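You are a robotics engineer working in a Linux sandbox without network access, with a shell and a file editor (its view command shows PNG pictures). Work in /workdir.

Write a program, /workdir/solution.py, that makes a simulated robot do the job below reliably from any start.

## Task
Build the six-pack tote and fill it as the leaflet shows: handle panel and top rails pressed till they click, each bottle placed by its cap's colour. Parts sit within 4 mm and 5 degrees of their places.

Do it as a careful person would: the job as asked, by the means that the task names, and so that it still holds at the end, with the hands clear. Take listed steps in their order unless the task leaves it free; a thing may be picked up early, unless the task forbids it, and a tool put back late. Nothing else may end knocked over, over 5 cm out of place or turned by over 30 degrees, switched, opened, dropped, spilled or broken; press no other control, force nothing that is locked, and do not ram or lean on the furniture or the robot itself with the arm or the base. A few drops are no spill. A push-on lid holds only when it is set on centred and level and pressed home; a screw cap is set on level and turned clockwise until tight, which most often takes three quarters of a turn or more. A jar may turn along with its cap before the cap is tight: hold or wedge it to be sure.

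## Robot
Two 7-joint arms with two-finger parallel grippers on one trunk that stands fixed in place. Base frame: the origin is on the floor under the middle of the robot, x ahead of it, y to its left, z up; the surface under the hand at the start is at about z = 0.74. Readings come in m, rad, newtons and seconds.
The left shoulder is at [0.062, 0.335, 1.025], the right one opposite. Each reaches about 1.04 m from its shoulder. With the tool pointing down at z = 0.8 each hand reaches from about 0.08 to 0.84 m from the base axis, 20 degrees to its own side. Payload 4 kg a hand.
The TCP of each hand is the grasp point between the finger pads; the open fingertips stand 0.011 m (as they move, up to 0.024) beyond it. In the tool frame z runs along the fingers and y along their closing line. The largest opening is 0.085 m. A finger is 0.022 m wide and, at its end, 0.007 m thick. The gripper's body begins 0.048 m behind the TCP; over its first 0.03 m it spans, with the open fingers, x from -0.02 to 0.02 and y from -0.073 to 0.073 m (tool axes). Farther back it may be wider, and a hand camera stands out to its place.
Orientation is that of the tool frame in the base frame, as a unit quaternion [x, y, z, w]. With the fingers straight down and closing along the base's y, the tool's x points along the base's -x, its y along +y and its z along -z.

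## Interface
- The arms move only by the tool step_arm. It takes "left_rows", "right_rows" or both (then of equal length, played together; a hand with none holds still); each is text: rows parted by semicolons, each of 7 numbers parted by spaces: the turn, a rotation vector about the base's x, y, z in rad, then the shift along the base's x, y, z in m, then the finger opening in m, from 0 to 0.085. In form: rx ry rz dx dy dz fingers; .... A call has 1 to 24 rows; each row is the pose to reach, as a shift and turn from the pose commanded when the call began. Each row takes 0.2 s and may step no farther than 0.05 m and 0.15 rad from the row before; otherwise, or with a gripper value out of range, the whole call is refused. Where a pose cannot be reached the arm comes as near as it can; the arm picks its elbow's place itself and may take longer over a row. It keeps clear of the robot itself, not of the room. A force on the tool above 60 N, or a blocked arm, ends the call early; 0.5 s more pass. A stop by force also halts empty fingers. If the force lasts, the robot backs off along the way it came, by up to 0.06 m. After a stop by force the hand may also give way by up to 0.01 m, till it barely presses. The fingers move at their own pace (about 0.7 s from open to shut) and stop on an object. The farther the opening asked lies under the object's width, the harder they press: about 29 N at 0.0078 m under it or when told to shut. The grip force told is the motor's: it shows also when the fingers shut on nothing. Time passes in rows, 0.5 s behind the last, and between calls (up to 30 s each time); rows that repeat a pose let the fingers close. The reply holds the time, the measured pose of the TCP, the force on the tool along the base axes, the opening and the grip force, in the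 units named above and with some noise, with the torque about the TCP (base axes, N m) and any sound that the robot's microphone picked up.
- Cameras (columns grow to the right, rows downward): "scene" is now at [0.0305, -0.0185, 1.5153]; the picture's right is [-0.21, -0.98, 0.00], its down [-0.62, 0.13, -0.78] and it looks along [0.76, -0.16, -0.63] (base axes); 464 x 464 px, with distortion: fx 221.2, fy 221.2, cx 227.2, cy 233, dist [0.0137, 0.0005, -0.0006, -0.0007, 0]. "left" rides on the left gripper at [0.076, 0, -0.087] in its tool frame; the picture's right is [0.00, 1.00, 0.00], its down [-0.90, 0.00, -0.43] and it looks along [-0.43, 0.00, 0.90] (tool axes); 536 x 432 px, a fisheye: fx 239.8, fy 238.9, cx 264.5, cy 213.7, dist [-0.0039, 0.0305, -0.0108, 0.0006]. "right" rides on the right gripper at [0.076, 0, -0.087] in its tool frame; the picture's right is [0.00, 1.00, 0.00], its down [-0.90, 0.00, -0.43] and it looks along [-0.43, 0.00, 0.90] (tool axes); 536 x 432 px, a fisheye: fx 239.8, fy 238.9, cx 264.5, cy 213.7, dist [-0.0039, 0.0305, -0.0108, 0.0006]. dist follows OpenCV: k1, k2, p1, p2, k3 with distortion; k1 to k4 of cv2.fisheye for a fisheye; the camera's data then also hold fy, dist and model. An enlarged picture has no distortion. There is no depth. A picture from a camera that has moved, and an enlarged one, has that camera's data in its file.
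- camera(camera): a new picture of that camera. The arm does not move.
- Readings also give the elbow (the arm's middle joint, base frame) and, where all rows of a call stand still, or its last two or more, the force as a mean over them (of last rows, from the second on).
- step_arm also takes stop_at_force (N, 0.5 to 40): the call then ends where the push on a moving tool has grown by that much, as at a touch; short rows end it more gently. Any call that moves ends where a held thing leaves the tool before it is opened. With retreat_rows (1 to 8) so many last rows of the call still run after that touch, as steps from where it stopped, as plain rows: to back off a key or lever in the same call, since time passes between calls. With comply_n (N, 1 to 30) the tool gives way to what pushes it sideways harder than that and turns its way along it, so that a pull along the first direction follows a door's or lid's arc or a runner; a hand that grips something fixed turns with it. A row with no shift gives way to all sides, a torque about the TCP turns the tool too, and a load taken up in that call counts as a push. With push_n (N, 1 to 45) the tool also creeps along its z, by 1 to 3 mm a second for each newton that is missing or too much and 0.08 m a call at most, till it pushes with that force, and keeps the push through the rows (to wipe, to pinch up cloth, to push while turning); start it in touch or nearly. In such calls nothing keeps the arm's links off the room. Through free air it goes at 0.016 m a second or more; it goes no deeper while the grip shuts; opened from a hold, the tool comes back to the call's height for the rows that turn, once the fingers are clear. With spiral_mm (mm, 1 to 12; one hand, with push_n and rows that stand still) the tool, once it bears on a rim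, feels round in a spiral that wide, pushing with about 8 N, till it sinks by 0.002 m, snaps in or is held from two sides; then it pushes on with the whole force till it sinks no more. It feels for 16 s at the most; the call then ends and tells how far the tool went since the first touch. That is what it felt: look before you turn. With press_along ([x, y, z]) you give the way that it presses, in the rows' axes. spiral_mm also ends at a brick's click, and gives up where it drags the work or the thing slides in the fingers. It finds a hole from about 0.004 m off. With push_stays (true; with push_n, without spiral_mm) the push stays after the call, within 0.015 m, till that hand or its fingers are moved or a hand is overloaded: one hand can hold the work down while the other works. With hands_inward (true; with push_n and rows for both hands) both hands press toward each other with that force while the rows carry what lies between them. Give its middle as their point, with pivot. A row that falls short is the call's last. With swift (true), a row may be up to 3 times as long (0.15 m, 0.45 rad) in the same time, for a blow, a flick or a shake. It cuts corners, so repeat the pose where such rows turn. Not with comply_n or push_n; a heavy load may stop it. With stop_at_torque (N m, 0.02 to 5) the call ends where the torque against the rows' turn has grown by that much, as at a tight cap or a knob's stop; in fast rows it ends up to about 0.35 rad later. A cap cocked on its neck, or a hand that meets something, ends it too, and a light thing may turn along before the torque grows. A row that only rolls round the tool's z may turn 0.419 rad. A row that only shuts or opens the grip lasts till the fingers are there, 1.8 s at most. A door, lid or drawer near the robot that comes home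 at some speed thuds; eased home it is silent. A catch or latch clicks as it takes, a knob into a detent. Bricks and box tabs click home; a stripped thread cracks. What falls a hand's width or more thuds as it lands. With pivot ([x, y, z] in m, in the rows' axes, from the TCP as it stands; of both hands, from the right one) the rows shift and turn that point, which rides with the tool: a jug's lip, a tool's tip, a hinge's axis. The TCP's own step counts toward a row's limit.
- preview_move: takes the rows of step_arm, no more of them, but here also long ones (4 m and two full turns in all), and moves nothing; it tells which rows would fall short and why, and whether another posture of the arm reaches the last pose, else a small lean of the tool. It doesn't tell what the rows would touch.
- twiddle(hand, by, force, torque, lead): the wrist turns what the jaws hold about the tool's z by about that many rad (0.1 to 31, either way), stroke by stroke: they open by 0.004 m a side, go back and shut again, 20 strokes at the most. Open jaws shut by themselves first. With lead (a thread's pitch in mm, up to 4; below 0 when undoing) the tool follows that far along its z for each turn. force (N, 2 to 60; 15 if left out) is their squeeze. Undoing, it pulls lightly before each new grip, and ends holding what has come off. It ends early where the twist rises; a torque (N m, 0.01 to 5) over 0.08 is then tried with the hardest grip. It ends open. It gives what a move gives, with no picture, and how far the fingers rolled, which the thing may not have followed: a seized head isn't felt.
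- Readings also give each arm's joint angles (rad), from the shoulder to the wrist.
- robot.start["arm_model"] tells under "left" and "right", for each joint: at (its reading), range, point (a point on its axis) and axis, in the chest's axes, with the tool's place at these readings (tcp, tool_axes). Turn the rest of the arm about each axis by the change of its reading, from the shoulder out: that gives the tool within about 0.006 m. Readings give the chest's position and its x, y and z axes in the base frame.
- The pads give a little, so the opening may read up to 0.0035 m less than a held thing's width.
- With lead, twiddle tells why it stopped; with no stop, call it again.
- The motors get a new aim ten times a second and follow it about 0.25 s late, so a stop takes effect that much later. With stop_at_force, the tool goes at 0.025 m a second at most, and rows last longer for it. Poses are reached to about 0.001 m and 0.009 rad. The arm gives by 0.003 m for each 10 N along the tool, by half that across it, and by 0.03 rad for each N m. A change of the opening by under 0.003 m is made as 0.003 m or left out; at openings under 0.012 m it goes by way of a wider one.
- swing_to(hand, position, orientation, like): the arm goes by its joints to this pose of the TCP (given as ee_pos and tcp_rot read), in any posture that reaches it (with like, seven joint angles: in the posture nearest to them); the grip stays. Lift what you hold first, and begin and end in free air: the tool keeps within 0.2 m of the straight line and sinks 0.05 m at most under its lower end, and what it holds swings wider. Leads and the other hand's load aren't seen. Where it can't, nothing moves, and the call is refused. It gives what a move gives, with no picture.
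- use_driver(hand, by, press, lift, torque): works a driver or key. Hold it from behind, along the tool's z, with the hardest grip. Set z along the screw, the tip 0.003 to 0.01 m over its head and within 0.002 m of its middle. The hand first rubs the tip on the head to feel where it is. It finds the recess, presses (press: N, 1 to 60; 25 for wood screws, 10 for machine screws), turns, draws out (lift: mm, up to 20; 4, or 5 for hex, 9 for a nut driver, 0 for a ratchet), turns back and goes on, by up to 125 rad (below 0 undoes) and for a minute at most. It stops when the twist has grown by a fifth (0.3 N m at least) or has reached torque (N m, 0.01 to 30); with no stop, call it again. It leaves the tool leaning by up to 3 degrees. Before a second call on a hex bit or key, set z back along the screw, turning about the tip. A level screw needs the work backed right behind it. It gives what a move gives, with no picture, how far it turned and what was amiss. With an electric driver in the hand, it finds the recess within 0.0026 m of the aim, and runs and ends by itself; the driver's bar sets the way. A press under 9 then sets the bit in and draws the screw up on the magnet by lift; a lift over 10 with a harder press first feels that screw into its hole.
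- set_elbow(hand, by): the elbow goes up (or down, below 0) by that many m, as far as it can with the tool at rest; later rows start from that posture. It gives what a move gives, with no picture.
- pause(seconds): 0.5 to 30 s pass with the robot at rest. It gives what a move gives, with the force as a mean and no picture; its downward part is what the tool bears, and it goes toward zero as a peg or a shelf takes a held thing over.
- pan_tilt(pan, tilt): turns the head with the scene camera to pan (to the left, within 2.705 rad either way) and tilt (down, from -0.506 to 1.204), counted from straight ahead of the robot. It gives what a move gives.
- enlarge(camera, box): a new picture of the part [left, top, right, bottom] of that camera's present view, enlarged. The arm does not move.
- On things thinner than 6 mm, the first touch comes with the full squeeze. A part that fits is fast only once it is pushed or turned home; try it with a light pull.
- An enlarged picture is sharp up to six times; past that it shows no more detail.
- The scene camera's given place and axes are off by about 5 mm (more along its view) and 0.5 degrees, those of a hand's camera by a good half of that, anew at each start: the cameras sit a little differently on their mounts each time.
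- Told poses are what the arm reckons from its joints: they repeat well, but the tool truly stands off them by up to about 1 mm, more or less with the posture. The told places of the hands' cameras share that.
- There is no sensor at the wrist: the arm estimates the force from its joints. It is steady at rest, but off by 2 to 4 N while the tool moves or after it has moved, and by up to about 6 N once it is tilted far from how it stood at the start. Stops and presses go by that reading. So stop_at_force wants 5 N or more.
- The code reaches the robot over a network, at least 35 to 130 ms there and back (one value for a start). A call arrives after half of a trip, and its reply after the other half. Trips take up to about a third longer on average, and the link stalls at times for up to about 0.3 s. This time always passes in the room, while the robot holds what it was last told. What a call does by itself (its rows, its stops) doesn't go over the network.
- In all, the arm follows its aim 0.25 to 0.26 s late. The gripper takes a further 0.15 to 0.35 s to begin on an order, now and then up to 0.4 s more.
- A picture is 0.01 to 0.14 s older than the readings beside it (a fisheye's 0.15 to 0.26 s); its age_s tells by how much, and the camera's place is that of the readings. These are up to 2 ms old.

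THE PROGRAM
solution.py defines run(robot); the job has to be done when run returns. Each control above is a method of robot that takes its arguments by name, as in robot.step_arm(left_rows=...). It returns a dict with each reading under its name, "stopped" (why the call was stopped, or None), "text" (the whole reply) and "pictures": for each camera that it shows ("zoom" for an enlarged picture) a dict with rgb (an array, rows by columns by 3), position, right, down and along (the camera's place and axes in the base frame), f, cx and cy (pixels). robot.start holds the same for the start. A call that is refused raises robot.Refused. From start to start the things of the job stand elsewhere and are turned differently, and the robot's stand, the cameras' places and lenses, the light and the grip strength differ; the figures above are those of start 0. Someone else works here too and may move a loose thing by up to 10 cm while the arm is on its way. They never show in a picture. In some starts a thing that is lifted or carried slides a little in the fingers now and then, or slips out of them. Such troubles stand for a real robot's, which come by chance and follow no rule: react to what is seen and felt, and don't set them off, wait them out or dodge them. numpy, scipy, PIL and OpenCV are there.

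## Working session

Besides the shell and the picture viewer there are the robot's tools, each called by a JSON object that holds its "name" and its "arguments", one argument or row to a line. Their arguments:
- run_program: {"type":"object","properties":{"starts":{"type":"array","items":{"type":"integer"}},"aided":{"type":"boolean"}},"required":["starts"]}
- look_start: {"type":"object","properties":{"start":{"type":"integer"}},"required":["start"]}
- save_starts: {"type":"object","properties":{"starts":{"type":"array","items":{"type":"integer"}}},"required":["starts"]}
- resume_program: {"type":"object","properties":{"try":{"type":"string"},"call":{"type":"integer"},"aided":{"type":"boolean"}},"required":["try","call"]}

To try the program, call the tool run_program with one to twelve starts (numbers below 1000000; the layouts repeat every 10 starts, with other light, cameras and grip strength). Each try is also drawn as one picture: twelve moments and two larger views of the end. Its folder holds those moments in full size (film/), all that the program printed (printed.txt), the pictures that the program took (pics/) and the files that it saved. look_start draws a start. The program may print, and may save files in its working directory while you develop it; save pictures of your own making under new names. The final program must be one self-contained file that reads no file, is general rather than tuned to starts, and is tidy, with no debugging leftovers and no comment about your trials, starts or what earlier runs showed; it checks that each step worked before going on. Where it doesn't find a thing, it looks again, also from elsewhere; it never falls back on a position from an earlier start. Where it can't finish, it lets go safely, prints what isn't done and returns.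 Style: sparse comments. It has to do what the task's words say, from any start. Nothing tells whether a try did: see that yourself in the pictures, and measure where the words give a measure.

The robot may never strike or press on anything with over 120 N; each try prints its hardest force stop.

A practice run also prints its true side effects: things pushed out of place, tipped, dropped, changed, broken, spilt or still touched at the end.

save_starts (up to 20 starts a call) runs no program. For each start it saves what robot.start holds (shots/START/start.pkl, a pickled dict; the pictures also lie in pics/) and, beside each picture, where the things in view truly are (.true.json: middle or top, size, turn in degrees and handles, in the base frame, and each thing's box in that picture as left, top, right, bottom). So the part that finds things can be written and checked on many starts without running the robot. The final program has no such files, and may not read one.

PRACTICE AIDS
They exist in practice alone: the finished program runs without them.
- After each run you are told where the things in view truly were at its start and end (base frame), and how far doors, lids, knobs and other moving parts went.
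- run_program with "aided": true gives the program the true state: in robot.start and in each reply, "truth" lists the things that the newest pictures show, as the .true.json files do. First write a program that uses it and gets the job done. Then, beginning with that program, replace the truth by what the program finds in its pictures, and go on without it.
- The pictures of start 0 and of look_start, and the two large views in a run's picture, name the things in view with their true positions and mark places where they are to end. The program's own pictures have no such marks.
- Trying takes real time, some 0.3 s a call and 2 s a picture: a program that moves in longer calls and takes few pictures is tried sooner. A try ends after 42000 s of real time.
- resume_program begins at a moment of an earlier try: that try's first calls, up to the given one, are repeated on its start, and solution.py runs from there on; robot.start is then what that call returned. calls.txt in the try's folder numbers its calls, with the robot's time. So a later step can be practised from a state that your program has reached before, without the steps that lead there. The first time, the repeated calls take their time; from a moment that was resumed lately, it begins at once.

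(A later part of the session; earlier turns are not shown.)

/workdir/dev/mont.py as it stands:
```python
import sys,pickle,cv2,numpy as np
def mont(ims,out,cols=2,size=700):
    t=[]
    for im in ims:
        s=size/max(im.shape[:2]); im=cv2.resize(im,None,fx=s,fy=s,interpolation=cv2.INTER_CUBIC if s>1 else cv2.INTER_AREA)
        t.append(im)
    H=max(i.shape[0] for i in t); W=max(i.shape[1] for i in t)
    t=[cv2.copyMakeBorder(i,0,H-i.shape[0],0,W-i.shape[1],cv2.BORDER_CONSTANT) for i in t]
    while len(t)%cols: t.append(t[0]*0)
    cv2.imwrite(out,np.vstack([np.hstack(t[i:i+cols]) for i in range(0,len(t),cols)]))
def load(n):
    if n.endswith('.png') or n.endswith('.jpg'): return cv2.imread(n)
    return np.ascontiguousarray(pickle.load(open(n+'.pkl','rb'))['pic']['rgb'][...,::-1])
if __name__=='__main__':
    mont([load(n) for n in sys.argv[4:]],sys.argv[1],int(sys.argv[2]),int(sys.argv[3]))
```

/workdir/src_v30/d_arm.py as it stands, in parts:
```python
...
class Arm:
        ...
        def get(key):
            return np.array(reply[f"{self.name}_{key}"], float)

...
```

```bash
cd /workdir; ls runs/041_start124 runs/041_start124/film; sed -n 335,356p runs/041_start124/calls.txt | cut -c1-260; grep -n "DROP\|LET" runs/041_start124/notes.txt; cat dev/inj.py; cat runs/041_start124/printed.txt | tail -20
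```

```text
runs/041_start124:
calls.txt
film
film.png
log.pkl
notes.txt
pics
printed.txt
solution.py
state_0.pkl
state_1.pkl
state_2.pkl
state_3.pkl
state_4.pkl
state_e11.pkl
state_e13.pkl
state_e3.pkl
state_e5.pkl
state_e7.pkl
state_e9.pkl
state_l10.pkl
state_l12.pkl
state_l2.pkl
state_l4.pkl
state_l6.pkl
state_l8.pkl

runs/041_start124/film:
00_0s.png
01_44s.png
02_92s.png
03_131s.png
04_185s.png
05_268s.png
06_421s.png
07_583s.png
08_727s.png
09_863s.png
10_1085s.png
11_1220s.png
335 523.8 s step_arm
336 530.2 s swing_to
337 531.6 s step_arm
338 531.7 s camera
339 531.8 s enlarge
340 532.9 s step_arm
341 535.3 s step_arm
342 536.7 s step_arm
343 538.3 s step_arm
344 542.5 s step_arm
345 543.9 s step_arm
346 544.9 s step_arm
347 545.0 s enlarge
348 545.0 s camera
349 547.2 s step_arm
350 549.0 s step_arm
351 551.6 s step_arm
352 554.8 s set_elbow
353 557.6 s step_arm
354 558.4 s step_arm
355 558.5 s enlarge
356 558.7 s enlarge
75: 345  544 LET handle panel [618.7 66.9 788.7|-0.04 0.09 -44.23]
# lets parts go on the way, to practise getting them back
INJ = dict(rows=None, picks=0, at=None)
_send, _take = Arm.send, Job.take
def send(self, poses, **options):
    if self.load and INJ['rows'] is not None:
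        k = INJ['rows']; INJ['rows'] -= len(poses)
        if k < len(poses) and not options:
            INJ['rows'] = None; k = max(k, 0)
            poses = (list(poses) + [poses[-1]] * 3)[:k + 3]
            rows = [[*Rotation.from_matrix(T[:3, :3] @ self.aim[:3, :3].T).as_rotvec(), *(T[:3, 3] - self.aim[:3, 3]), 0 if i < k else min(self.held_width + 0.008, WIDE)] for i, T in enumerate(poses)]
            self.read(self.robot.step_arm(**{self.name + "_rows": "; ".join(" ".join(f"{x:.5f}" for x in row) for row in rows[:24])}))
            self.aim = self.T; thing, self.load = self.load, None
            self.grip(0); self.load = thing
            note('LET', thing.name, thing.T); raise Slipped(self)
    return _send(self, poses, **options)
def take(self, thing, plan):
    if INJ['at'] is None:
        s = self.robot.start; p = next(iter(s['pictures'].values()))
        INJ['rng'] = rng = np.random.default_rng(int(p['f'] * 1e4) + SALT)
        a = int(rng.integers(*FIRST)); INJ['at'] = [a, a + int(rng.integers(1, 3))]; note('INJECT', INJ['at'])
    INJ['rows'] = None
    if not thing.fallen and (RAILS_TOO or thing.kind is not TOP_RAIL):
        INJ['picks'] += 1
        if INJ['picks'] in INJ['at']: INJ['rows'] = int(INJ['rng'].integers(*ROWS))
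    return _take(self, thing, plan)
Arm.send, Job.take = send, take
def before_step(job):
    global LAST
    if INJ['at'] and INJ['picks'] + 1 >= INJ['at'][1] and not any(t.fallen for t in job.things): LAST = min(LAST, job.done + 1)
SALT, FIRST, ROWS, RAILS_TOO = 3, (5, 11), (8, 26), False
RuntimeError('gave up: the handle panel is not to be seen')
```

```bash
cd /workdir; cat src/g_bench.py
```

```text
# ---------------------------------------------------------------- knowing where things are

ON_TABLE = spread(5, 5, 0.5, 0.1, 0.1, 3)
IN_RACK = spread(3, 0.7, 0.4, 0.6, 0.2, 0.4)
ANYHOW = spread(5, 5, 5, 4, 4, 4)
CAMERA_DOUBT = spread(0.6, 0.6, 0.8, 0.12, 0.12, 0.12)


def merit(body):
    """How well a fit explains the pictures."""
    return body.seen * (body.support - 0.45)


def lengthwise(T):
    """Guesses along a part, as its long edges match also where it is off that way."""
    return [T @ pose((x * MM, 0, 0)) for x in (0, -8, 8, -16, 16, -24, 24)]


class Bench:
    def __init__(self, robot):
        self.robot = robot
        self.arms = {name: Arm(robot, name) for name in HANDS}
        self.eyes = Eyes(robot, self.arms)
        self.things, self.lost, self.height = [], [], 0.74
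        self.rng = np.random.default_rng(0)

    def family(self, thing):
        root = thing.base or thing
        return [root] + [t for t in self.things if t.base is root]

    def around(self, *but):
        """The table and everything on it or held over it, but for these things."""
        return pieces_of(t for t in self.things if t not in but) + [(self.table, flat(0, 0, self.height - 5 * MM))]

    def other(self, arm):
        return next(a for a in self.arms.values() if a is not arm)

    def on_table(self, points, margin):
        return np.array([cv2.pointPolygonTest(self.rim, (float(p[0]), float(p[1])), True) > margin for p in points])

    def travel(self, arm, goal, speed=0.04):
        other = self.other(arm)
        if arm.swivel(goal) and not arm.load and not arm.swivel(arm.aim):
            self.park(other)
            self.park(arm)
            arm.swing(pose((*goal[:2, 3], self.height + 0.34), goal[:3, :3]), OUTWARD)
        stops = route(arm, goal, self.around(arm.load) + other.pieces())
        if not stops and not other.resting:
            self.travel(other, other.rest)
            stops = route(arm, goal, self.around(arm.load) + other.pieces())
        if not stops:
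            raise Trouble(f"the {arm.name} arm has no free way")
        for stop in stops:
            stopped = arm.move(stop, speed=speed)
            if not stopped and not arm.arrived:
                note("missed", arm.name, apart(arm.T, stop), stop, arm.q)
                stopped = arm.send([stop] * 3)
            if stopped or not arm.arrived:
                arm.aim = arm.T
                raise Trouble(f"the {arm.name} arm did not arrive: {stopped}")
            arm.raise_elbow()

    def park(self, arm):
        if not arm.resting:
            try:
                self.travel(arm, arm.rest)
            except Trouble:
                self.withdraw(arm)
        if arm.wound:
            arm.swing(arm.rest)

    def withdraw(self, arm):
        """Lifts a hand that has no straight way back well over everything, and swings it to rest."""
        arm.move(shifted(arm.aim, 0.03 * UP), speed=0.01, stop_at_force=10)
        for _ in range(8):
            if arm.T[2, 3] < self.height + 0.36:
                arm.move(shifted(arm.aim, (-0.01 * (arm.T[0, 3] > 0.6), 0, 0.05)), speed=0.02, stop_at_force=10)
        arm.swing(arm.rest)

    def park_free(self):
        for arm in self.arms.values():
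            if not arm.load:
                self.park(arm)

    def peer(self, arm, point, heading, lean, distance):
        """Points a hand's camera at a place, from as near to this direction as the arm has room for."""
        T = backed(pose(point, pointing(heading, lean)), distance)
        while arm.posture(T)[0] > LONGEST - 0.02:
            T = shifted(T, -0.01 * unit((arm.wrist(T) - arm.shoulder) * (1, 1, 0)))
        while gap(hand_at(T, WIDE), self.around(), 0.04) < 0.035:
            T = shifted(T, (-0.005, 0, 0.01))
        self.travel(arm, T)

    def find_table(self):
        view = self.eyes.look("scene")
        places = grid(np.array([0.8, 0]), 0.96, 0.012)
        points = np.c_[places, np.full(len(places), self.height)][np.abs(places[:, 0] - 0.8) < 0.5]
        self.eyes.balance(view, points)
        pixels = view.project(points)
        rgb = view.colours(pixels)
        blue = (view.likeness(rgb, "table") > 0.5) & (rgb[:, 0] < 230) & view.inside(pixels)
        mask = cv2.morphologyEx(blue.reshape(-1, 161).astype(np.uint8), cv2.MORPH_OPEN, np.ones((3, 3)))
        count, labels, stats, _ = cv2.connectedComponentsWithStats(cv2.dilate(mask, np.ones((5, 5))))
        if count < 2:
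            raise Trouble("the table is not in view")
        top = points[(labels * mask).ravel() == 1 + stats[1:, cv2.CC_STAT_AREA].argmax()]
        self.rim = cv2.boxPoints(cv2.minAreaRect(top[:, :2].astype(np.float32)))
        self.table = Shape("table").solid([(*corner / MM, z) for corner in self.rim for z in (-40, 0)])
        self.top = points[self.on_table(points, 0.01)]

    def overview(self):
        corners = apply(flat(0, 0, self.height), self.table.hull)
        return self.eyes.look("scene", np.vstack([corners, corners + 0.15 * UP]))

    def seek(self, things, view, places, others):
        """Searches a view for things that move as one; tells how well they match."""
        body = Body(LEAFLET_FOOT, things[0].T) if things[0].pieces is LEAFLET else together(things)
        period = 1 if things[0].round else 360 if len(things) > 1 else 84 if body.pieces is LEAFLET_FOOT else 180
        yaws = yaw_of(body.T) + np.arange(-period / 2, period / 2, 6) + (period == 1) / 2
        match = search(body, view, places, yaws, others)
        put(things, body.T)
        return match

    def measure(self, things, views, doubt=ON_TABLE, reach=(6, 2, 1.2)):
        """Fits things that move as one; tells what share of their edges is found."""
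        def fitted(T, view_doubt=None):
            body = Body(together(things).pieces, T, doubt * (1, 1, 1, 1, 1, 0.001) if things[0].round else doubt)
            return fit(views, [body], self.around(*things), reach, view_doubt if len(views) > 1 else None)[0]

        body = fitted(things[0].T, CAMERA_DOUBT)
        if body.support < 0.85 and things[0].kind and not things[0].round and not things[0].fallen:
            other = max(map(fitted, lengthwise(things[0].T)), key=merit)
            if other.support > body.support + 0.1 and merit(other) > merit(body):
                note("LENGTHWISE", things[0].name, body.support, other.support, offset(things[0].T, other.T) / spread(1, 1, 1, 1, 1, 1))
                body = fitted(other.T, CAMERA_DOUBT)
        if body.support > 0.4:
            put(things, body.T)
        return body.support * (body.seen > 15)

    def locate(self, thing):
        """Finds a thing afresh with the scene camera, near where it last was."""
        things = self.family(thing)
        corners = together(things).corners()
        view = self.eyes.look("scene", corners, 0.04)
        before = things[0].T
        best = self.measure(things, [view], reach=(12, 4, 1.5)), things[0].T
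        if best[0] < 0.75:
            places = grid(before[:3, 3], 0.132, 0.012)
            view = self.eyes.look("scene", corners, 0.14)
            if self.seek(things, view, places[self.on_table(places, 0)], self.around(*things)[:-1]) > 0.3:
                support = self.measure(things, [self.eyes.look("scene", together(things).corners(), 0.02)])
                best = max(best, (support, things[0].T), key=lambda pair: pair[0])
        if best[0] < 0.8:
            note("located", things[0].name, best[0], best[1])
        put(things, best[1] if best[0] > 0.55 else before)
        return best[0] > 0.55

    def viewpoints(self):
        """Views of the table: from the head, then from each free hand."""
        yield self.overview()
        x, y, z = self.top.mean(0)
        for arm in self.arms.values():
            for aside, heading in ((0.4, 0), (0.1, -30)) if not arm.load else ():
                self.travel(arm, pose((x - 0.18, y + aside * arm.side, z + 0.4), pointing(heading * arm.side, 45)))
                yield self.eyes.look(arm.name)
            self.park_free()

    def hunt(self, things):
        """Searches the whole table for things that move as one."""
        before = things[0].T
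        for view in self.viewpoints():
            if self.seek(things, view, self.taken(view), self.around(*things)[:-1]) > 0.3:
                if self.measure(things, [self.eyes.look(view.camera, together(things).corners(), 0.03)], reach=(12, 4, 1.5)) > 0.6:
                    note("hunted", things[0].name, view.camera, things[0].T)
                    return True
        put(things, before)
        return False

    def taken(self, view):
        """The places on the table where a view shows something else than its top."""
        pixels = view.project(self.top)
        return self.top[(view.likeness(view.colours(pixels), "table") < 0.5) & view.inside(pixels), :2]

    def find(self, thing):
        self.park_free()
        if not (self.locate(thing) or self.hunt(self.family(thing))):
            raise Trouble(f"the {thing.name} is not to be seen")

    def match(self, thing, views, guesses, least=25):
        """Fits a part from several guesses of its pose and takes the best; tells what share of its edges is found."""
        def best_of(poses):
            bodies = [Body(thing.placed(inv(middle)), T, ANYHOW * (1, 1, 1, 1, 1, 0.001 if thing.round else 1)) for T in poses]
            marks = [merit(fit(views, [body], self.around(thing), (10, 3, 1.2))[0]) for body in bodies]
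            note("marks", np.sort(np.round(marks))[::-1][:5], np.argmax(marks))
            return next(body for body, mark in zip(bodies, marks) if mark >= max(marks) - 0.04 * abs(max(marks)))

        middle = pose(thing.shape.ball[0])
        best = best_of([T @ middle for T in guesses])
        if best.support < 0.85 and not thing.round:
            best = best_of(lengthwise(best.T))
        note("match", thing.name, best.support, best.seen, best.T)
        if best.support > 0.55 and best.seen > least:
            thing.T = best.T @ inv(middle)
            return best.support
        return 0

    def settle(self, thing, views):
        """Takes a part that is found nearly flat on a level top to lie exactly on it."""
        T = levelled(thing.T, thing.shape.ball[0])
        points = apply(T, (thing.shape.skin[0] - thing.shape.ball[0]) * (0.9, 0, 0.85) + thing.shape.ball[0])
        depths = Relief(self.around(thing), self.height).rise(points[:, None]) + thing.shape.hull[:, 1].max()
        if abs(thing.T[2, 1]) > 0.998 and abs(depths.max()) < 4 * MM and np.median(depths) > depths.max() - MM and not thing.round:
            thing.T = raised(T, depths.max())
            self.measure([thing], views, spread(2, 0.2, 2, 0.1, 1, 0.1), (2, 1.2))

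    def read_name(self, slat, views):
        """Turns the pose of a name slat over if its lettering, whose small letters lie below the middle, is upside down."""
        upright = 0
        for view in views:
            eye = apply(inv(slat.T), view.T[:3, 3])
            rows = apply(slat.T, np.array([[(x, 3 * np.sign(eye[1]), 16 + side * z) for x in range(-60, 61, 2) for z in (4.5, 6)]
                                           for side in (-1, 1)]) * MM)
            shown = np.all([view.inside(view.project(row)) & ~hidden(view.T[:3, 3], row, self.around(slat) + view.blockers, MM)
                            for row in rows], 0)
            low, high = (view.colours(view.project(rows))[..., 0] * shown).sum(1) + 300
            upright += (low - high) / (low + high) * max(abs(unit(eye)[1]) - 0.3, 0)
        note("lettering", upright)
        if upright < -0.03:
            slat.T = tilted(slat.T, slat.shape.ball[0], 180)

    def lose(self, thing):
        thing.base = thing.seat = thing.bound = None
        thing.fallen, thing.fitted = True, False
        self.things.remove(thing)
        self.lost.append(thing)

    def track(self, thing):
        """Finds how a part has come to rest after a fall."""
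        shape, known, overview, fell_at = thing.shape, self.around(), self.overview(), thing.T
        relief, views = Relief(known, self.height), []
        likely = [thing.origin] + landings(shape, fell_at, relief)
        for heading, lean, trace in ((45, 22, thing.trace), (0, 40, thing.trace), (90, 15, ())):
            clues = [Clues(overview, shape.colour, known, *trace)] + [Clues(view, shape.colour, known) for view in views]
            guess = rummage(shape, clues, relief, self.rng, likely)[:1]
            spot = apply(guess[0] if guess and coverage(shape, clues, guess) > 4e-4 else fell_at, shape.ball[0])
            spot[2] = min(spot[2], self.height + 0.06)
            box = spot + np.array(list(product((-0.13, 0.13), (-0.13, 0.13), (-0.03, 0.06))))
            fresh = [self.eyes.look("scene", box)]
            for arm in self.arms.values():
                with suppress(Trouble):
                    self.peer(arm, spot, -heading * arm.side, lean, 0.22)
                    fresh.append(self.eyes.look(arm.name, box))
                self.park(arm)
            clues += [Clues(view, shape.colour, known) for view in fresh]
            views += fresh
            guesses = [T @ flip for T in rummage(shape, clues, relief, self.rng, likely) for flip in shape.unlike]
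            support = self.match(thing, views, likely + guesses, 80)
            if support > 0.8 or support > 0.65 and coverage(shape, clues, [thing.T]) > 8e-4:
                self.match(thing, views, [thing.T @ flip for flip in shape.unlike])
                self.settle(thing, views)
                note("TRACKED", thing.name, thing.T, coverage(shape, clues, [thing.T]) * 1e4)
                thing.T = max((thing.T @ flip for flip in shape.flips[0]), key=lambda T: T[2, 2])
                if thing.kind is NAMED:
                    self.read_name(thing, views)
                if (thing.kind is TOP_RAIL or thing.round) and thing.T[2, 2] > 0.995 and thing.T[2, 3] < self.height + 4 * MM:
                    thing.T, thing.fallen = flat(*thing.T[:2, 3], self.height, yaw_of(thing.T)), False
                self.lost.remove(thing)
                return self.things.append(thing)
            thing.T = fell_at
        raise Trouble(f"the {thing.name} is not to be seen")

    def review(self):
        """Looks whether the things still stand where they did, and finds those that do not."""
        self.park_free()
        if self.lost:
            self.locate(self.floor)
            tote = self.family(self.floor)
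            view = self.eyes.look("scene", together(tote).corners())
            locked = any(thing.kind is HANDLE_PANEL and thing.fitted for thing in tote)
            for thing in () if locked else tote[1:]:
                body = Body(thing.pieces, thing.T, spread(1.5, 1.5, 1, 1, 1, 1))
                fit([view], [body], self.around(thing), (4, 1.5), spacing=4)
                note("still", thing.name, body.support, body.seen)
                if body.support < 0.3 and body.seen > 60:
                    self.lose(thing)
        view = self.overview()
        for thing in self.at_rest():
            if not thing.base:
                things = self.family(thing)
                body = together(things, ON_TABLE * 0.3)
                fit([view], [body], self.around(*things), (2,), spacing=3)
                if body.support < 0.72 and body.seen > 25:
                    if not self.locate(thing) and thing.kind and body.support < 0.4:
                        self.lose(thing)
                    if thing in self.lost or apart(thing.origin, thing.T)[0] > 5:
                        note("MOVED", thing.name, thing in self.lost, body.support, thing.origin, thing.T)
        for thing in self.lost[:]:
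            self.track(thing)
        for thing in self.at_rest():
            thing.origin, thing.trace = thing.T, (view, thing.placed())

    def at_rest(self):
        return [t for t in self.things if not t.fallen and all(t is not arm.load for arm in self.arms.values())]

    def read_cap(self, bottle):
        rim = apply(bottle.T, [about(2, a) @ (r * MM, 0, z * MM) for a in np.arange(16) * np.pi / 8 for r, z in ((9, 228), (14, 226))])
        view = self.eyes.look("scene", rim)
        r, g, b = np.log(view.colours(view.project(rim)) / view.white + 4).mean(0)
        hues = {"yellow": (r + g) / 2 - b, "red": 1.3 * (r - g), "blue": b - r}
        bottle.kind = BOTTLES[max(hues, key=hues.get)]
        if bottle.name != bottle.kind.name or sorted(hues.values())[1] > 0.7 * max(hues.values()):
            note("CAP", bottle.name, hues)
        bottle.name, bottle.pieces = bottle.kind.name, bottle_pieces(bottle.shape.colour)

    def survey(self):
        self.things = []
        for arm in self.arms.values():
            arm.send([shifted(arm.aim, s * ((0.42, 0.3 * arm.side, 1.15) - arm.aim[:3, 3])) for s in np.linspace(0, 1, 15)[1:]])
            arm.swing(arm.rest)
        self.find_table()
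        x, y, z = self.top.mean(0) - self.eyes.place("scene")[:3, 3]
        self.robot.pan_tilt(pan=np.arctan2(y, x), tilt=np.arctan2(-z, np.hypot(x, y)))
        self.find_table()

        def rack(name, shape, kinds, pitch, foot):
            base = Thing(name, shape, level)
            return [base] + [part(kind, level @ flat(0, (i - (len(kinds) - 1) / 2) * pitch, foot, 0), base)
                             for i, kind in enumerate(kinds)]

        level = flat(*self.top.mean(0))
        self.floor = Thing("floor", FLOOR, shifted(level, FLOOR_HEIGHT * MM * UP))
        self.leaflet = Thing("leaflet", LEAFLET, level)
        groups = [rack("panel rack", PANEL_RACK, [CROSS_DIVIDER] * 2 + [END_PANEL] * 2 + [HANDLE_PANEL], 0.038, 0.018),
                  rack("slat rack", SLAT_RACK, [PLAIN] * 2 + [NAMED] * 2 + [PLAIN] * 2, 0.034, 0.006), [self.floor], [self.leaflet]]
        groups += [[part(kind, level)] for kind in 2 * list(BOTTLES.values()) + 2 * [TOP_RAIL]]
        view = self.overview()
        for things in groups:
            if self.seek(things, view, self.taken(view), pieces_of(self.things)) < 0.3 and not self.hunt(things):
                raise Trouble(f"a {things[0].name} is not to be seen")
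            self.things += things
        for things in groups:
            if things[0] is not self.leaflet and self.measure(things, [view], reach=(12, 4, 1.5)) < 0.65 and not self.hunt(things):
                raise Trouble(f"a {things[0].name} is not to be seen")
        self.floor.T = self.floor.T @ flat(0, 0, 0, wrap(yaw_of(self.floor.T), 180) - yaw_of(self.floor.T))
        self.calibrate()
        for thing, *_ in groups:
            self.find(thing)
            if thing.round:
                self.read_cap(thing)

    def calibrate(self):
        """Looks at the floor from several sides to learn how the cameras sit on their mounts."""
        sightings = []

        def sight(view):
            self.eyes.balance(view, self.top)
            body = Body(FLOOR, self.floor.T, spread(10, 10, 8, 1, 1, 2))
            fit([view], [body], self.around(self.floor), (20, 6, 2, 1.2))
            if body.support > 0.6 and body.seen > 40:
                sightings.append((view, body))

        sight(self.eyes.look("scene", self.floor.corners(), 0.03))
        seen_from = self.eyes.place("scene")
        for arm in self.arms.values():
            for heading, lean, height in ((20 * arm.side - 20, 45, 0.14), (-95 * arm.side, 25, 0.17), (-20 * arm.side, 10, 0.17)):
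                self.peer(arm, self.floor.T[:3, 3], heading, lean, height)
                sight(self.eyes.look(arm.name))
            self.park(arm)
        if any(sum(view.camera == name for view, _ in sightings) < 2 for name in HANDS):
            raise Trouble("the hand cameras do not find the floor")
        T = self.eyes.calibrate(sightings, self.floor.T)
        self.height = T[2, 3] - FLOOR_HEIGHT * MM
        change = self.eyes.place("scene") @ inv(seen_from)
        for thing in self.things:
            if not thing.base:
                to = change @ thing.T
                put(self.family(thing), flat(*to[:2, 3], self.height, yaw_of(to)))
        self.rim = apply(change, np.c_[self.rim, np.full(4, self.height)])[:, :2].astype(np.float32)
        self.floor.T = flat(*T[:3, 3], yaw_of(T))
        note("calibrated", self.floor.T, *[np.r_[m[:3] / MM, m[3:] / DEG] for m in self.eyes.mount.values()])

    def read_leaflet(self):
        """The cap colours of the plan from above, far row first, each row from the left."""
        for _ in range(3):
            spots = apply(self.leaflet.T @ LEANING, [(x * MM, 0, z * MM) for z in (61.6, 30.2) for x in (-97.5, -125.7, -154)])
            view = self.eyes.look("scene", spots, 0.04)
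            maps = np.dstack([cv2.GaussianBlur(view.likeness(view.image, c), (0, 0), 2) for c in CAPS])
            shifts = grid(np.zeros(2), 30, 2)
            marks = view.colours(view.project(spots) + shifts[:, None], maps)
            marks = marks[marks.max(2).sum(1).argmax()]
            colours = [CAPS[i] for i in marks.argmax(1)]
            note("leaflet", colours, marks.max(1))
            if marks.max(1).min() > 0.3 and sorted(colours) == sorted(2 * CAPS):
                return colours
            self.locate(self.leaflet)
        raise Trouble("the leaflet cannot be read")
```

```bash
cd /workdir; ls runs/041_start124/pics | sed -n 1,400p | tr '\n' ' ' | cut -c1-3000; python3 - <<'E'
import pickle
L=pickle.load(open('runs/041_start124/log.pkl','rb'))
print(type(L), len(L))
for i in range(340,354):
    e=L[i]
    print(i, str(e)[:700])
E
```

```text
000_left.json 000_left.png 000_right.json 000_right.png 000_scene.json 000_scene.png 007_scene.json 007_scene.png 009_scene.json 009_scene.png 010_zoom.json 010_zoom.png 011_zoom.json 011_zoom.png 017_left.json 017_left.png 021_left.json 021_left.png 024_left.json 024_left.png 033_right.json 033_right.png 043_right.json 043_right.png 045_right.json 045_right.png 048_zoom.json 048_zoom.png 049_zoom.json 049_zoom.png 050_zoom.json 050_zoom.png 051_zoom.json 051_zoom.png 052_zoom.json 052_zoom.png 053_zoom.json 053_zoom.png 054_zoom.json 054_zoom.png 055_zoom.json 055_zoom.png 056_zoom.json 056_zoom.png 057_zoom.json 057_zoom.png 058_zoom.json 058_zoom.png 059_zoom.json 059_zoom.png 060_zoom.json 060_zoom.png 061_zoom.json 061_zoom.png 062_zoom.json 062_zoom.png 063_zoom.json 063_zoom.png 064_zoom.json 064_zoom.png 065_zoom.json 065_zoom.png 066_zoom.json 066_zoom.png 067_zoom.json 067_zoom.png 068_zoom.json 068_zoom.png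 069_zoom.json 069_zoom.png 070_zoom.json 070_zoom.png 074_right.json 074_right.png 075_zoom.json 075_zoom.png 094_right.json 094_right.png 096_zoom.json 096_zoom.png 097_zoom.json 097_zoom.png 104_right.json 104_right.png 105_zoom.json 105_zoom.png 113_zoom.json 113_zoom.png 114_zoom.json 114_zoom.png 115_zoom.json 115_zoom.png 116_zoom.json 116_zoom.png 117_zoom.json 117_zoom.png 121_right.json 121_right.png 122_zoom.json 122_zoom.png 129_zoom.json 129_zoom.png 130_zoom.json 130_zoom.png 131_zoom.json 131_zoom.png 132_zoom.json 132_zoom.png 133_zoom.json 133_zoom.png 134_zoom.json 134_zoom.png 136_zoom.json 136_zoom.png 143_right.json 143_right.png 144_zoom.json 144_zoom.png 152_zoom.json 152_zoom.png 153_zoom.json 153_zoom.png 154_zoom.json 154_zoom.png 159_right.json 159_right.png 160_zoom.json 160_zoom.png 170_right.json 170_right.png 172_zoom.json 172_zoom.png 173_zoom.json 173_zoom.png 174_zoom.json 174_zoom.png 175_zoom.json 175_zoom.png 180_left.json 180_left.png 181_zoom.json 181_zoom.png 197_zoom.json 197_zoom.png 198_left.json 198_left.png 199_right.json 199_right.png 204_zoom.json 204_zoom.png 205_zoom.json 205_zoom.png 206_zoom.json 206_zoom.png 213_zoom.json 213_zoom.png 214_left.json 214_left.png 215_right.json 215_right.png 218_zoom.json 218_zoom.png 219_left.json 219_left.png 220_right.json 220_right.png 228_zoom.json 228_zoom.png 229_zoom.json 229_zoom.png 233_left.json 233_left.png 234_zoom.json 234_zoom.png 248_zoom.json 248_zoom.png 249_left.json 249_left.png 250_right.json 250_right.png 254_zoom.json 254_zoom.png 255_zoom.json 255_zoom.png 256_zoom.json 256_zoom.png 262_zoom.json 262_zoom.png 263_left.json 263_left.png 264_right.json 264_right.png 268_zoom.json 268_zoom.png 269_left.json 269_left.png 270_right.json 270_right.png 277_zoom.json 277_zoom.png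 278_zoom.json 278_zoom.png 283_right.json 283_right.png 284_zoom.json 284_zoom.png 300_zoom.json 300_zoom.png 301_left.json 301_left.png 302_right.json 302_right.png 304_zoom.json 304_zoom.png 305_zoom.json 305_zoom.png 306_right.json 306_right.png 312_zoom.js
<class 'dict'> 2Traceback (most recent call last):
  File "<stdin>", line 5, in <module>
KeyError: 340
```

```bash
cd /workdir; ls runs/041_start124/pics | grep -E "^3[3-6].*png" | tr '\n' ' '; python3 dev/mont.py /tmp/m124.png 3 460 runs/041_start124/pics/347_zoom.png runs/041_start124/pics/348_left.png runs/041_start124/pics/355_zoom.png runs/041_start124/film/06_421s.png runs/041_start124/film/07_583s.png runs/041_start124/pics/356_zoom.png; cat /tmp/p.py
```

```text
332_right.png 333_zoom.png 345_zoom.png 346_left.png 347_right.png 353_zoom.png 354_zoom.png 355_zoom.png 361_zoom.png 362_left.png 363_right.png 366_zoom.png 367_left.png 368_right.png import sys,pickle,numpy as np
from scipy.spatial.transform import Rotation as R
np.set_printoptions(precision=3,suppress=True,linewidth=200)
L=pickle.load(open('/workdir/runs/%s/log.pkl'%sys.argv[1],'rb'))['log']; h=sys.argv[2]
for i in range(int(sys.argv[3]),int(sys.argv[4])):
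    n,kw,r=L[i-1]
    if h+'_ee_pos' in r and n!='camera' and n!='enlarge': print(i,n,r['t'],np.array(r[h+'_ee_pos']),R.from_quat(r[h+'_tcp_rot']).as_euler('xyz',degrees=True).round(0),r[h+'_gripper_width'],len(kw.get(h+'_rows','').split(';')))[ WARN:0@0.008] global loadsave.cpp:275 findDecoder imread_('runs/041_start124/pics/347_zoom.png'): can't open/read file: check file path/integrity
[ WARN:0@0.008] global loadsave.cpp:275 findDecoder imread_('runs/041_start124/pics/348_left.png'): can't open/read file: check file path/integrity
[ WARN:0@0.029] global loadsave.cpp:275 findDecoder imread_('runs/041_start124/pics/356_zoom.png'): can't open/read file: check file path/integrity
Traceback (most recent call last):
  File "/workdir/dev/mont.py", line 15, in <module>
    mont([load(n) for n in sys.argv[4:]],sys.argv[1],int(sys.argv[2]),int(sys.argv[3]))
    ~~~~^^^^^^^^^^^^^^^^^^^^^^^^^^^^^^^^^^^^^^^^^^^^^^^^^^^^^^^^^^^^^^^^^^^^^^^^^^^^^^^
  File "/workdir/dev/mont.py", line 5, in mont
    s=size/max(im.shape[:2]); im=cv2.resize(im,None,fx=s,fy=s,interpolation=cv2.INTER_CUBIC if s>1 else cv2.INTER_AREA)
               ^^^^^^^^
AttributeError: 'NoneType' object has no attribute 'shape'
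```

```bash
cd /workdir; P=runs/041_start124; python3 dev/mont.py /tmp/m124.png 3 460 $P/pics/333_zoom.png $P/pics/345_zoom.png $P/pics/346_left.png $P/pics/353_zoom.png $P/pics/354_zoom.png $P/film/07_583s.png
```

```text
(no output)
```

View /tmp/m124.png

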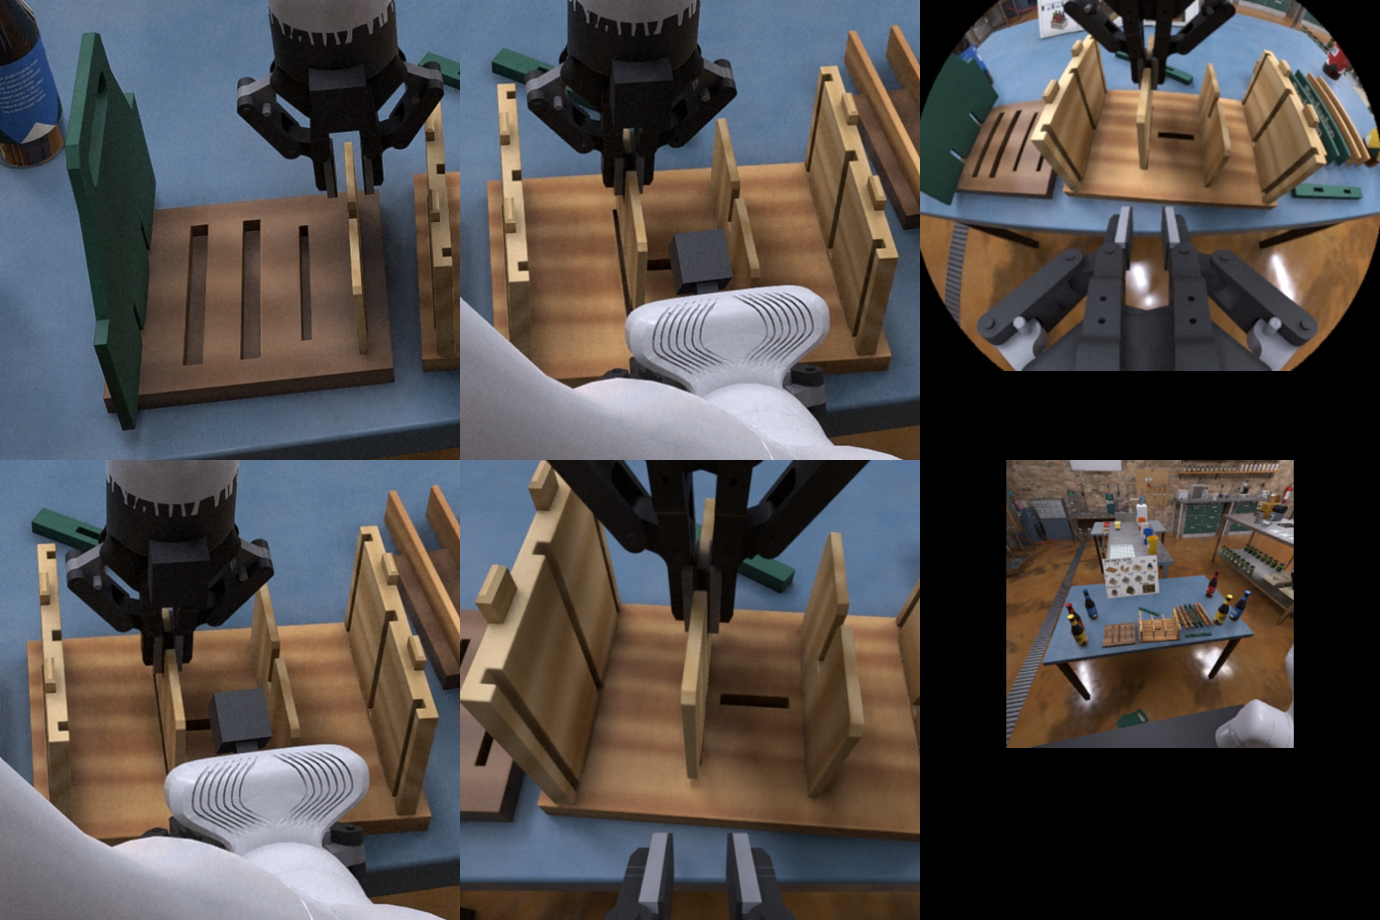

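```bash
cd /workdir; P=runs/041_start124; cat $P/pics/345_zoom.json | head -c 600; echo; python3 - <<'E'
import pickle
L=pickle.load(open('/workdir/runs/041_start124/log.pkl','rb'))['log']
for i in range(338,356):
    n,kw,r=L[i-1]
    print(i,n,r.get('t'),r.get('stopped'),[l for l in r.get('text','').split('\n') if 'sound' in l or 'pics/' in l or 'heard' in l][:3], r.get('left_ft_force'))
E
ls $P/pics | grep png | awk -F_ '$1>400 && $1<480' | tr '\n' ' '; sed -n 66,90p $P/notes.txt
```

```text
{"position": [0.0296, -0.0131, 1.5115], "right": [-0.1515, -0.9885, 0.0], "down": [-0.6555, 0.1005, -0.7485], "along": [0.7399, -0.1134, -0.6631], "f": 1449.0, "cx": 114.3, "cy": 26.8, "age_s": 0.02}
338 camera None None [] None
339 enlarge None None [] None
340 step_arm 532.9 None [] [1.9, 2.9, -1.6]
341 step_arm 535.3 None [] [2.8, 3.1, -0.5]
342 step_arm 536.7 None [] [2.1, 3.5, -1.1]
343 step_arm 538.3 None [] [0.9, 2.0, -2.7]
344 step_arm 542.5 None [] [0.3, 1.3, -0.5]
345 step_arm 543.9 None [] [1.7, 2.5, 1.7]
346 step_arm 544.9 None [] [1.8, 2.5, 2.2]
347 enlarge None None [] None
348 camera None None [] None
349 step_arm 547.2 None [] [1.7, 2.2, -0.4]
350 step_arm 549.0 None [] [-0.5, 2.7, -1.0]
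351 step_arm 551.6 None ['heard: thud, thud'] [0.4, 2.6, -0.6]
352 set_elbow 554.8 None [] [1.2, 2.8, -1.5]
353 step_arm 557.6 None [] [0.0, 1.9, -0.1]
354 step_arm 558.4 None [] [-0.2, 1.6, 0.1]
355 enlarge None None [] None
401_zoom.png 402_zoom.png 403_zoom.png 406_left.png 409_right.png 412_zoom.png 416_zoom.png 424_zoom.png 428_zoom.png 430_zoom.png 434_zoom.png 436_zoom.png 437_zoom.png 438_zoom.png 439_zoom.png 440_zoom.png 441_zoom.png 443_left.png 447_right.png 449_zoom.png 453_zoom.png 461_zoom.png 465_zoom.png 467_zoom.png 471_zoom.png 473_zoom.png 474_zoom.png 475_zoom.png 476_zoom.png 477_zoom.png 478_zoom.png  319  503 down [ 0.41 -0.03  0.42 -0.22 -0.17  0.25] [ 0.4 -1.   1.1]
 322  503 sight 0.95 1332 0.92 106 [ 0.1  -0.35  0.02  0.01 -0.01 -0.01] [-0.14  0.    0.12 -0.08 -0.2  -0.02]
 322  503 seat 0.88 0.93
 327  506 sight 0.94 1342 0.92 174 [ 0.15  0.16 -0.02 -0.01 -0.    0.02] [-0.13  0.09  0.01  0.37  0.11 -0.09]
 327  506 CHECK divider [ 0.12  0.16  0.51  0.07 -0.25  0.12]
 327  506 STATE 4
 334  522 PLAN handle panel left -0.18 [621.0 139.2 953.9|-179.83 -50.00 -1.93] [613.7 -179.3 950.6|-179.81 -49.98 -94.62]
 339  532 approach handle panel 0.95 0.92 [-1.43  0.78 -0.27 -0.02  0.09  0.09]
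 342  537 took 8.10 39.70 [ 0.04  0.35 -0.21  0.    0.14  0.15]
 345  544 LET handle panel [618.7 66.9 788.7|-0.04 0.09 -44.23]
 345  544 AGAIN the handle panel has slipped in the fingers
 348  545 marks [ 13. -53.] 0
 348  545 marks [ 96.  95.  95.  94. -11.] 1
 348  545 match handle panel 0.91 207 [615.1 76.1 867.1|1.92 0.45 -43.88]
 348  545 gauge [ -9.71   7.29 -18.33   1.96   0.37   0.34]
 351  552 TEXT heard: thud, thud
 354  558 STATE l2
 356  558 still divider 0.97 164
 356  558 still divider 0.99 167
 356  558 still end panel 0.96 249
 356  558 still end panel 0.99 378
 367  583 marks [-0. -0. -0. -0. -0.] 8
 367  583 marks [-0. -0. -0. -0. -0.] 0
 367  583 match handle panel 0.00 0 [178.6 59.7 835.2|-167.94 67.60 16.72]
 382  627 marks [-0. -0. -0. -0. -0.] 8
```

```bash
cd /workdir; cat src/d_arm.py; for f in runs/0[2-4]*_start*/notes.txt; do if ! grep -q INJECT $f; then grep -A5 "has slipped" $f | grep -E "slipped|gauge|STATE" | head -12 | sed "s|^|$(basename $(dirname $f)) |" | cut -c1-150; fi; done | head -80
```

```text
# ---------------------------------------------------------------- arms

WIDE = 0.085
UPPER_ARM, FOREARM, LONGEST, SHORTEST = 0.421, 0.3145, 0.725, 0.3
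OUTWARD = 40
LIMB = Shape().solid([(55 * np.cos(a), 55 * np.sin(a), z) for a in np.arange(6) * np.pi / 3 for z in (-205, 205)])


def limb(a, b):
    """A link of an arm from a to b."""
    along = unit(b - a)
    side = unit(np.cross(along, [0.3, 0.5, 0.81]))
    return LIMB, pose((a + b) / 2, np.array([side, np.cross(along, side), along]).T)


class Arm:
    def __init__(self, robot, name):
        self.robot, self.name = robot, name
        self.side = 1 if name == "left" else -1
        model, chest = robot.start["arm_model"][name], np.array(robot.start["chest position"])
        self.shoulder = np.array(model["point"][1]) + chest
        self.hand_length = np.linalg.norm(np.subtract(model["point"][5], model["tcp"]))
        self.opening, self.heard = WIDE, []
        self.load = self.hold = self.held_width = None
        self.rest = pose((0.47, 0.77 * self.side, 1.12), pointing(42 * self.side, 18))
        self.read(robot.start)
        self.aim = self.T

    def read(self, reply):
        def get(key):
            return np.array(reply[f"{self.name}_{key}"], float)

        self.T = pose(get("ee_pos"), Rotation.from_quat(get("tcp_rot")).as_matrix())
        self.q, self.force, self.elbow = get("joint angles"), get("ft_force"), get("elbow")
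        self.width, self.squeeze = float(get("gripper_width")), float(get("grasp_force"))
        if self.load:
            self.load.T = self.T @ self.hold
        self.heard += [line for line in reply["text"].lower().splitlines() if "sound" in line or "heard" in line]
        return reply

    def wrist(self, T):
        return T[:3, 3] - self.hand_length * T[:3, 2]

    def forearm(self, wrist, swivel):
        """The forearm's axes for a place of the wrist."""
        x, y, z = wrist - self.shoulder
        distance = math.hypot(x, y, z)
        fold = math.acos(max(-1, min(1, (distance ** 2 + FOREARM ** 2 - UPPER_ARM ** 2) / (2 * distance * FOREARM))))
        return about(2, math.atan2(y, x)) @ about(1, -math.asin(z / distance)) @ about(0, -self.side * swivel * DEG) @ about(1, fold)

    def tool(self, wrist, roll, bend, spin, swivel=0):
        """The tool pose for a place of the wrist and its three angles."""
        R = self.forearm(wrist, swivel) @ about(0, self.side * roll) @ about(1, np.pi / 2 + bend) @ about(2, np.pi + self.side * spin)
        return pose(wrist + self.hand_length * R[:, 2], R)

    def posture(self, T, swivel=0):
        """The wrist's distance, the elbow's place and the joint angles at a tool pose, with the elbow up or swivelled out."""
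        wrist, forearm = self.wrist(T) - self.shoulder, self.forearm(self.wrist(T), swivel)
        upper, A = wrist - FOREARM * forearm[:, 0], forearm.T @ T[:3, :3]
        swing, lift = math.atan2(upper[1], upper[0]), math.atan2(math.hypot(*upper[:2]), upper[2])
        hinge = forearm[:, 1] @ about(2, swing) @ about(1, lift)
        return math.hypot(*wrist), self.shoulder + upper, [
            -self.side * swing, lift, self.side * math.atan2(-hinge[0], hinge[1]), math.acos(min(1, upper @ forearm[:, 0] / UPPER_ARM)),
            self.side * math.atan2(A[1, 2], -A[2, 2]), math.acos(max(-1, min(1, A[0, 2]))), -self.side * math.atan2(A[0, 1], A[0, 0])]

    def slack(self, T, swivel=0):
        """How far inside its reach the arm stays at a tool pose, clear of the trunk, its joints' ends and their dead points."""
        distance, elbow, (_, lift, _, _, roll, bend, spin) = self.posture(T, swivel)
        forward = swivel or (elbow - self.shoulder)[:2] @ (self.wrist(T) - self.shoulder)[:2]
        spare = min(2.4 - abs(roll), bend - 0.3, 1.95 - bend, 2.85 - abs(spin), (160 - abs(self.twist(T))) * DEG,
                    2 * math.copysign(lift, forward) - 0.16)
        x, y, _ = self.wrist(T) * (1, self.side, 1)
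        return min(LONGEST - distance, distance - SHORTEST, 0.15 * spare, max(x - 0.18 + 0.2 * min(y + 0.1, 0), y - 0.25))

    def stretch(self, T):
        """The mean lever of elbow, wrist and hand about the shoulder."""
        return sum(math.hypot(*(point - self.shoulder)[:2]) for point in (self.posture(T)[1], self.wrist(T), T[:3, 3])) / 3

    def swivel(self, T):
        """How far out the elbow should stand at a tool pose."""
        slack = self.slack(T)
        return OUTWARD if slack < 0.025 and self.slack(T, OUTWARD) > slack + 0.01 else 0

    def pieces(self, T=None):
        """The hand and the arm, where they are or would be at a tool pose."""
        T, elbow = (self.T, self.elbow) if T is None else (T, self.posture(T)[1])
        return hand_at(T, self.width) + [limb(self.shoulder, elbow), limb(elbow, self.wrist(T))]

    def elbow_room(self, T, obstacles, most):
        """How far the forearm stays off the obstacles at a tool pose, up to most."""
        return gap([limb(self.posture(T, self.swivel(T))[1], self.wrist(T))], obstacles, most + 0.015) - 0.015

    def bearing(self, point):
        out = point - self.shoulder
        return math.atan2(out[1], out[0]) / DEG

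    def twist(self, T):
        """How far the hand is turned from heading straight away from the shoulder."""
        return wrap(math.atan2(T[0, 1], -T[1, 1]) / DEG - self.bearing(self.wrist(T)))

    def way(self, A, B, shares):
        """Poses on the line from A to B, turning the way round that the wrist allows."""
        a, b = (self.bearing(self.wrist(T)) + self.twist(T) for T in (A, B))
        A, B = pose(A[:3, 3], turn("z", -a) @ A[:3, :3]), pose(B[:3, 3], turn("z", -b) @ B[:3, :3])
        steps = [(between(A, B, s), a + s * (b - a)) for s in shares]
        return [pose(T[:3, 3], turn("z", heading) @ T[:3, :3]) for T, heading in steps]

    def length(self, A, B):
        """The length of a move, with three radians counted as a metre."""
        steps = self.way(A, B, np.linspace(0, 1, 5))
        return max(apart(A, B)[0] * MM, sum(apart(a, b)[1] for a, b in zip(steps, steps[1:])) * DEG / 3)

    def send(self, poses, **options):
        """One call through these poses; tells why it stopped, if it did."""
        rows = [[*Rotation.from_matrix(T[:3, :3] @ self.aim[:3, :3].T).as_rotvec(), *(T[:3, 3] - self.aim[:3, 3]),
                 self.opening] for T in poses]
        text = "; ".join(" ".join(f"{x:.5f}" for x in row) for row in rows)
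        reply = self.read(self.robot.step_arm(**{self.name + "_rows": text}, **options))
        stopped = reply["stopped"] or ("out of reach" if "out of reach" in reply["text"] else None)
        self.aim = self.T if stopped else poses[-1]
        if self.load and (self.held_width - self.width > (1.2 * MM if self.load.round else self.held_width / 2)
                          or "left the tool" in str(stopped)):
            note("DROP", self.load.name, self.load.T, self.width / MM)
            raise Slipped(self)
        return stopped

    def move(self, *targets, speed=0.04, **options):
        """Goes straight from target to target, easing in and out; speed is in m a row."""
        poses, last = [], self.aim
        for target in targets:
            count = int(self.length(last, target) / speed + 0.999)
            steps = np.r_[0.5, np.ones(count - 1), 0.5] if count * speed > 0.011 and count > (speed < 0.01) else np.ones(max(count, 1))
            poses += self.way(last, target, np.cumsum(steps) / steps.sum())
            last = target
        for part in np.array_split(np.array(poses), (len(poses) + 21) // 22):
            stopped = self.send(part, **options)
            if stopped:
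                return stopped

    def raise_elbow(self):
        if np.linalg.norm(self.elbow - self.posture(self.T)[1]) > 0.06 and not self.swivel(self.T):
            self.read(self.robot.set_elbow(hand=self.name, by=0.3))

    @property
    def arrived(self):
        distance, angle = apart(self.T, self.aim)
        return distance < 4 and angle < 2

    @property
    def resting(self):
        return apart(self.aim, self.rest)[0] < 5

    def resync(self):
        """Takes the pose at rest as the aim, after a call that has shifted it."""
        self.send([self.aim] * 3)
        self.aim = self.T

    @property
    def flipped(self):
        return self.q[1] < 0 or self.q[5] < 0.1

    @property
    def wound(self):
        return self.flipped or abs(self.q[2]) > 1.2

    def carry(self, *places, **options):
        """Brings the load through these poses, keeping the present gap between aim and tool."""
        return self.move(*[T @ inv(self.load.T) @ self.aim for T in places], **options)

    def grip(self, opening):
        self.opening = opening
        self.send([self.aim] * 2)
        return self.width

    def seize(self, thing, grasp, width):
        """Closes the fingers on a thing of this width; tells whether they hold it."""
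        if abs(self.grip(0) - width) > (6 if thing.round else 3) * MM:
            return False
        hold = inv(self.T) @ thing.T
        self.load, self.held_width = thing, self.width
        self.hold = pose((0, -apply(hold, grasp[:3, 3])[1], 0)) @ hold
        return True

    def swing(self, T, swivel=0):
        quat = Rotation.from_matrix(T[:3, :3]).as_quat()
        self.read(self.robot.swing_to(hand=self.name, position=T[:3, 3].tolist(), orientation=quat.tolist(),
                                      like=self.posture(T, swivel)[2]))
        self.aim = self.T


024_start33  100  179 AGAIN the top rail has slipped out of the fingers
024_start33  104  188 STATE l2
024_start33  115  210 STATE t2
024_start38  389  638 AGAIN the divider has slipped out of the fingers
024_start38  393  648 STATE l4
024_start38  726 1180 AGAIN the plain slat has slipped out of the fingers
024_start38  730 1188 STATE l6
024_start73  726 1162 AGAIN the top rail has slipped out of the fingers
024_start73  730 1170 STATE l2
024_start77  480  777 AGAIN the name slat has slipped out of the fingers
024_start77  484  785 STATE l2
025_start30  643  918 AGAIN the name slat has slipped in the fingers
025_start30  649  928 STATE l3
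025_start30  687 1036 AGAIN the name slat has slipped in the fingers
025_start30  693 1045 STATE l5
025_start32  400  618 AGAIN the plain slat has slipped in the fingers
025_start32  404  627 STATE l2
025_start32  417  654 STATE t2
025_start38  167  278 AGAIN the top rail has slipped in the fingers
025_start38  171  287 STATE l2
025_start38  187  316 STATE t2
025_start79 1254 1844 AGAIN the blue-capped bottle has slipped in the fingers
025_start79 1257 1846 gauge [ 2.11  0.24 -5.76  0.44 -0.92 -0.  ]
025_start79 1263 1855 STATE e2
025_start85 1205 1828 AGAIN the blue-capped bottle has slipped in the fingers
025_start85 1208 1829 gauge [ 1.57  0.3  -7.95  0.05 -0.51 -0.  ]
025_start85 1213 1838 STATE e4
025_start85 1393 2108 AGAIN the blue-capped bottle has slipped in the fingers
025_start85 1396 2109 gauge [ -1.76  -0.26 -14.2   -0.11  -0.02   0.01]
025_start85 1402 2129 STATE e6
029_start106  890 1371 AGAIN the yellow-capped bottle has slipped in the fingers
029_start106  893 1372 gauge [-27.13  22.85  -7.2    6.7    7.29  -0.21]
029_start106  903 1393 STATE e2
030_start111  702 1047 AGAIN the plain slat has slipped in the fingers
030_start111  708 1057 STATE l2
030_start111  733 1105 AGAIN the plain slat has slipped in the fingers
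030_start111  739 1114 STATE l4
030_start111  823 1251 AGAIN the top rail has slipped in the fingers
030_start111  827 1259 STATE l6
030_start111  984 1496 AGAIN the red-capped bottle has slipped in the fingers
030_start111  987 1497 gauge [ -0.91  -2.27 -13.33  -0.36   0.44   0.  ]
030_start111  991 1502 STATE e8
030_start113  148  252 AGAIN the end panel has slipped in the fingers
030_start113  152  261 STATE l2
030_start117  972 1558 AGAIN the blue-capped bottle has slipped in the fingers
030_start117  975 1559 gauge [ 1.44  3.01 -5.71  0.96 -0.61 -0.  ]
030_start117  981 1570 STATE e2
030_start119  483  800 AGAIN the name slat has slipped in the fingers
030_start119  487  808 STATE l2
032_start118   64  107 AGAIN the top rail has slipped in the fingers
032_start118   68  116 STATE l2
032_start118  758 1198 AGAIN the top rail has slipped in the fingers
032_start118  762 1206 STATE l4
032_start118  895 1417 AGAIN the red-capped bottle has slipped in the fingers
032_start118  898 1418 gauge [-0.54  0.81 -7.72  0.3   0.06 -0.  ]
032_start118  902 1423 STATE e6
```

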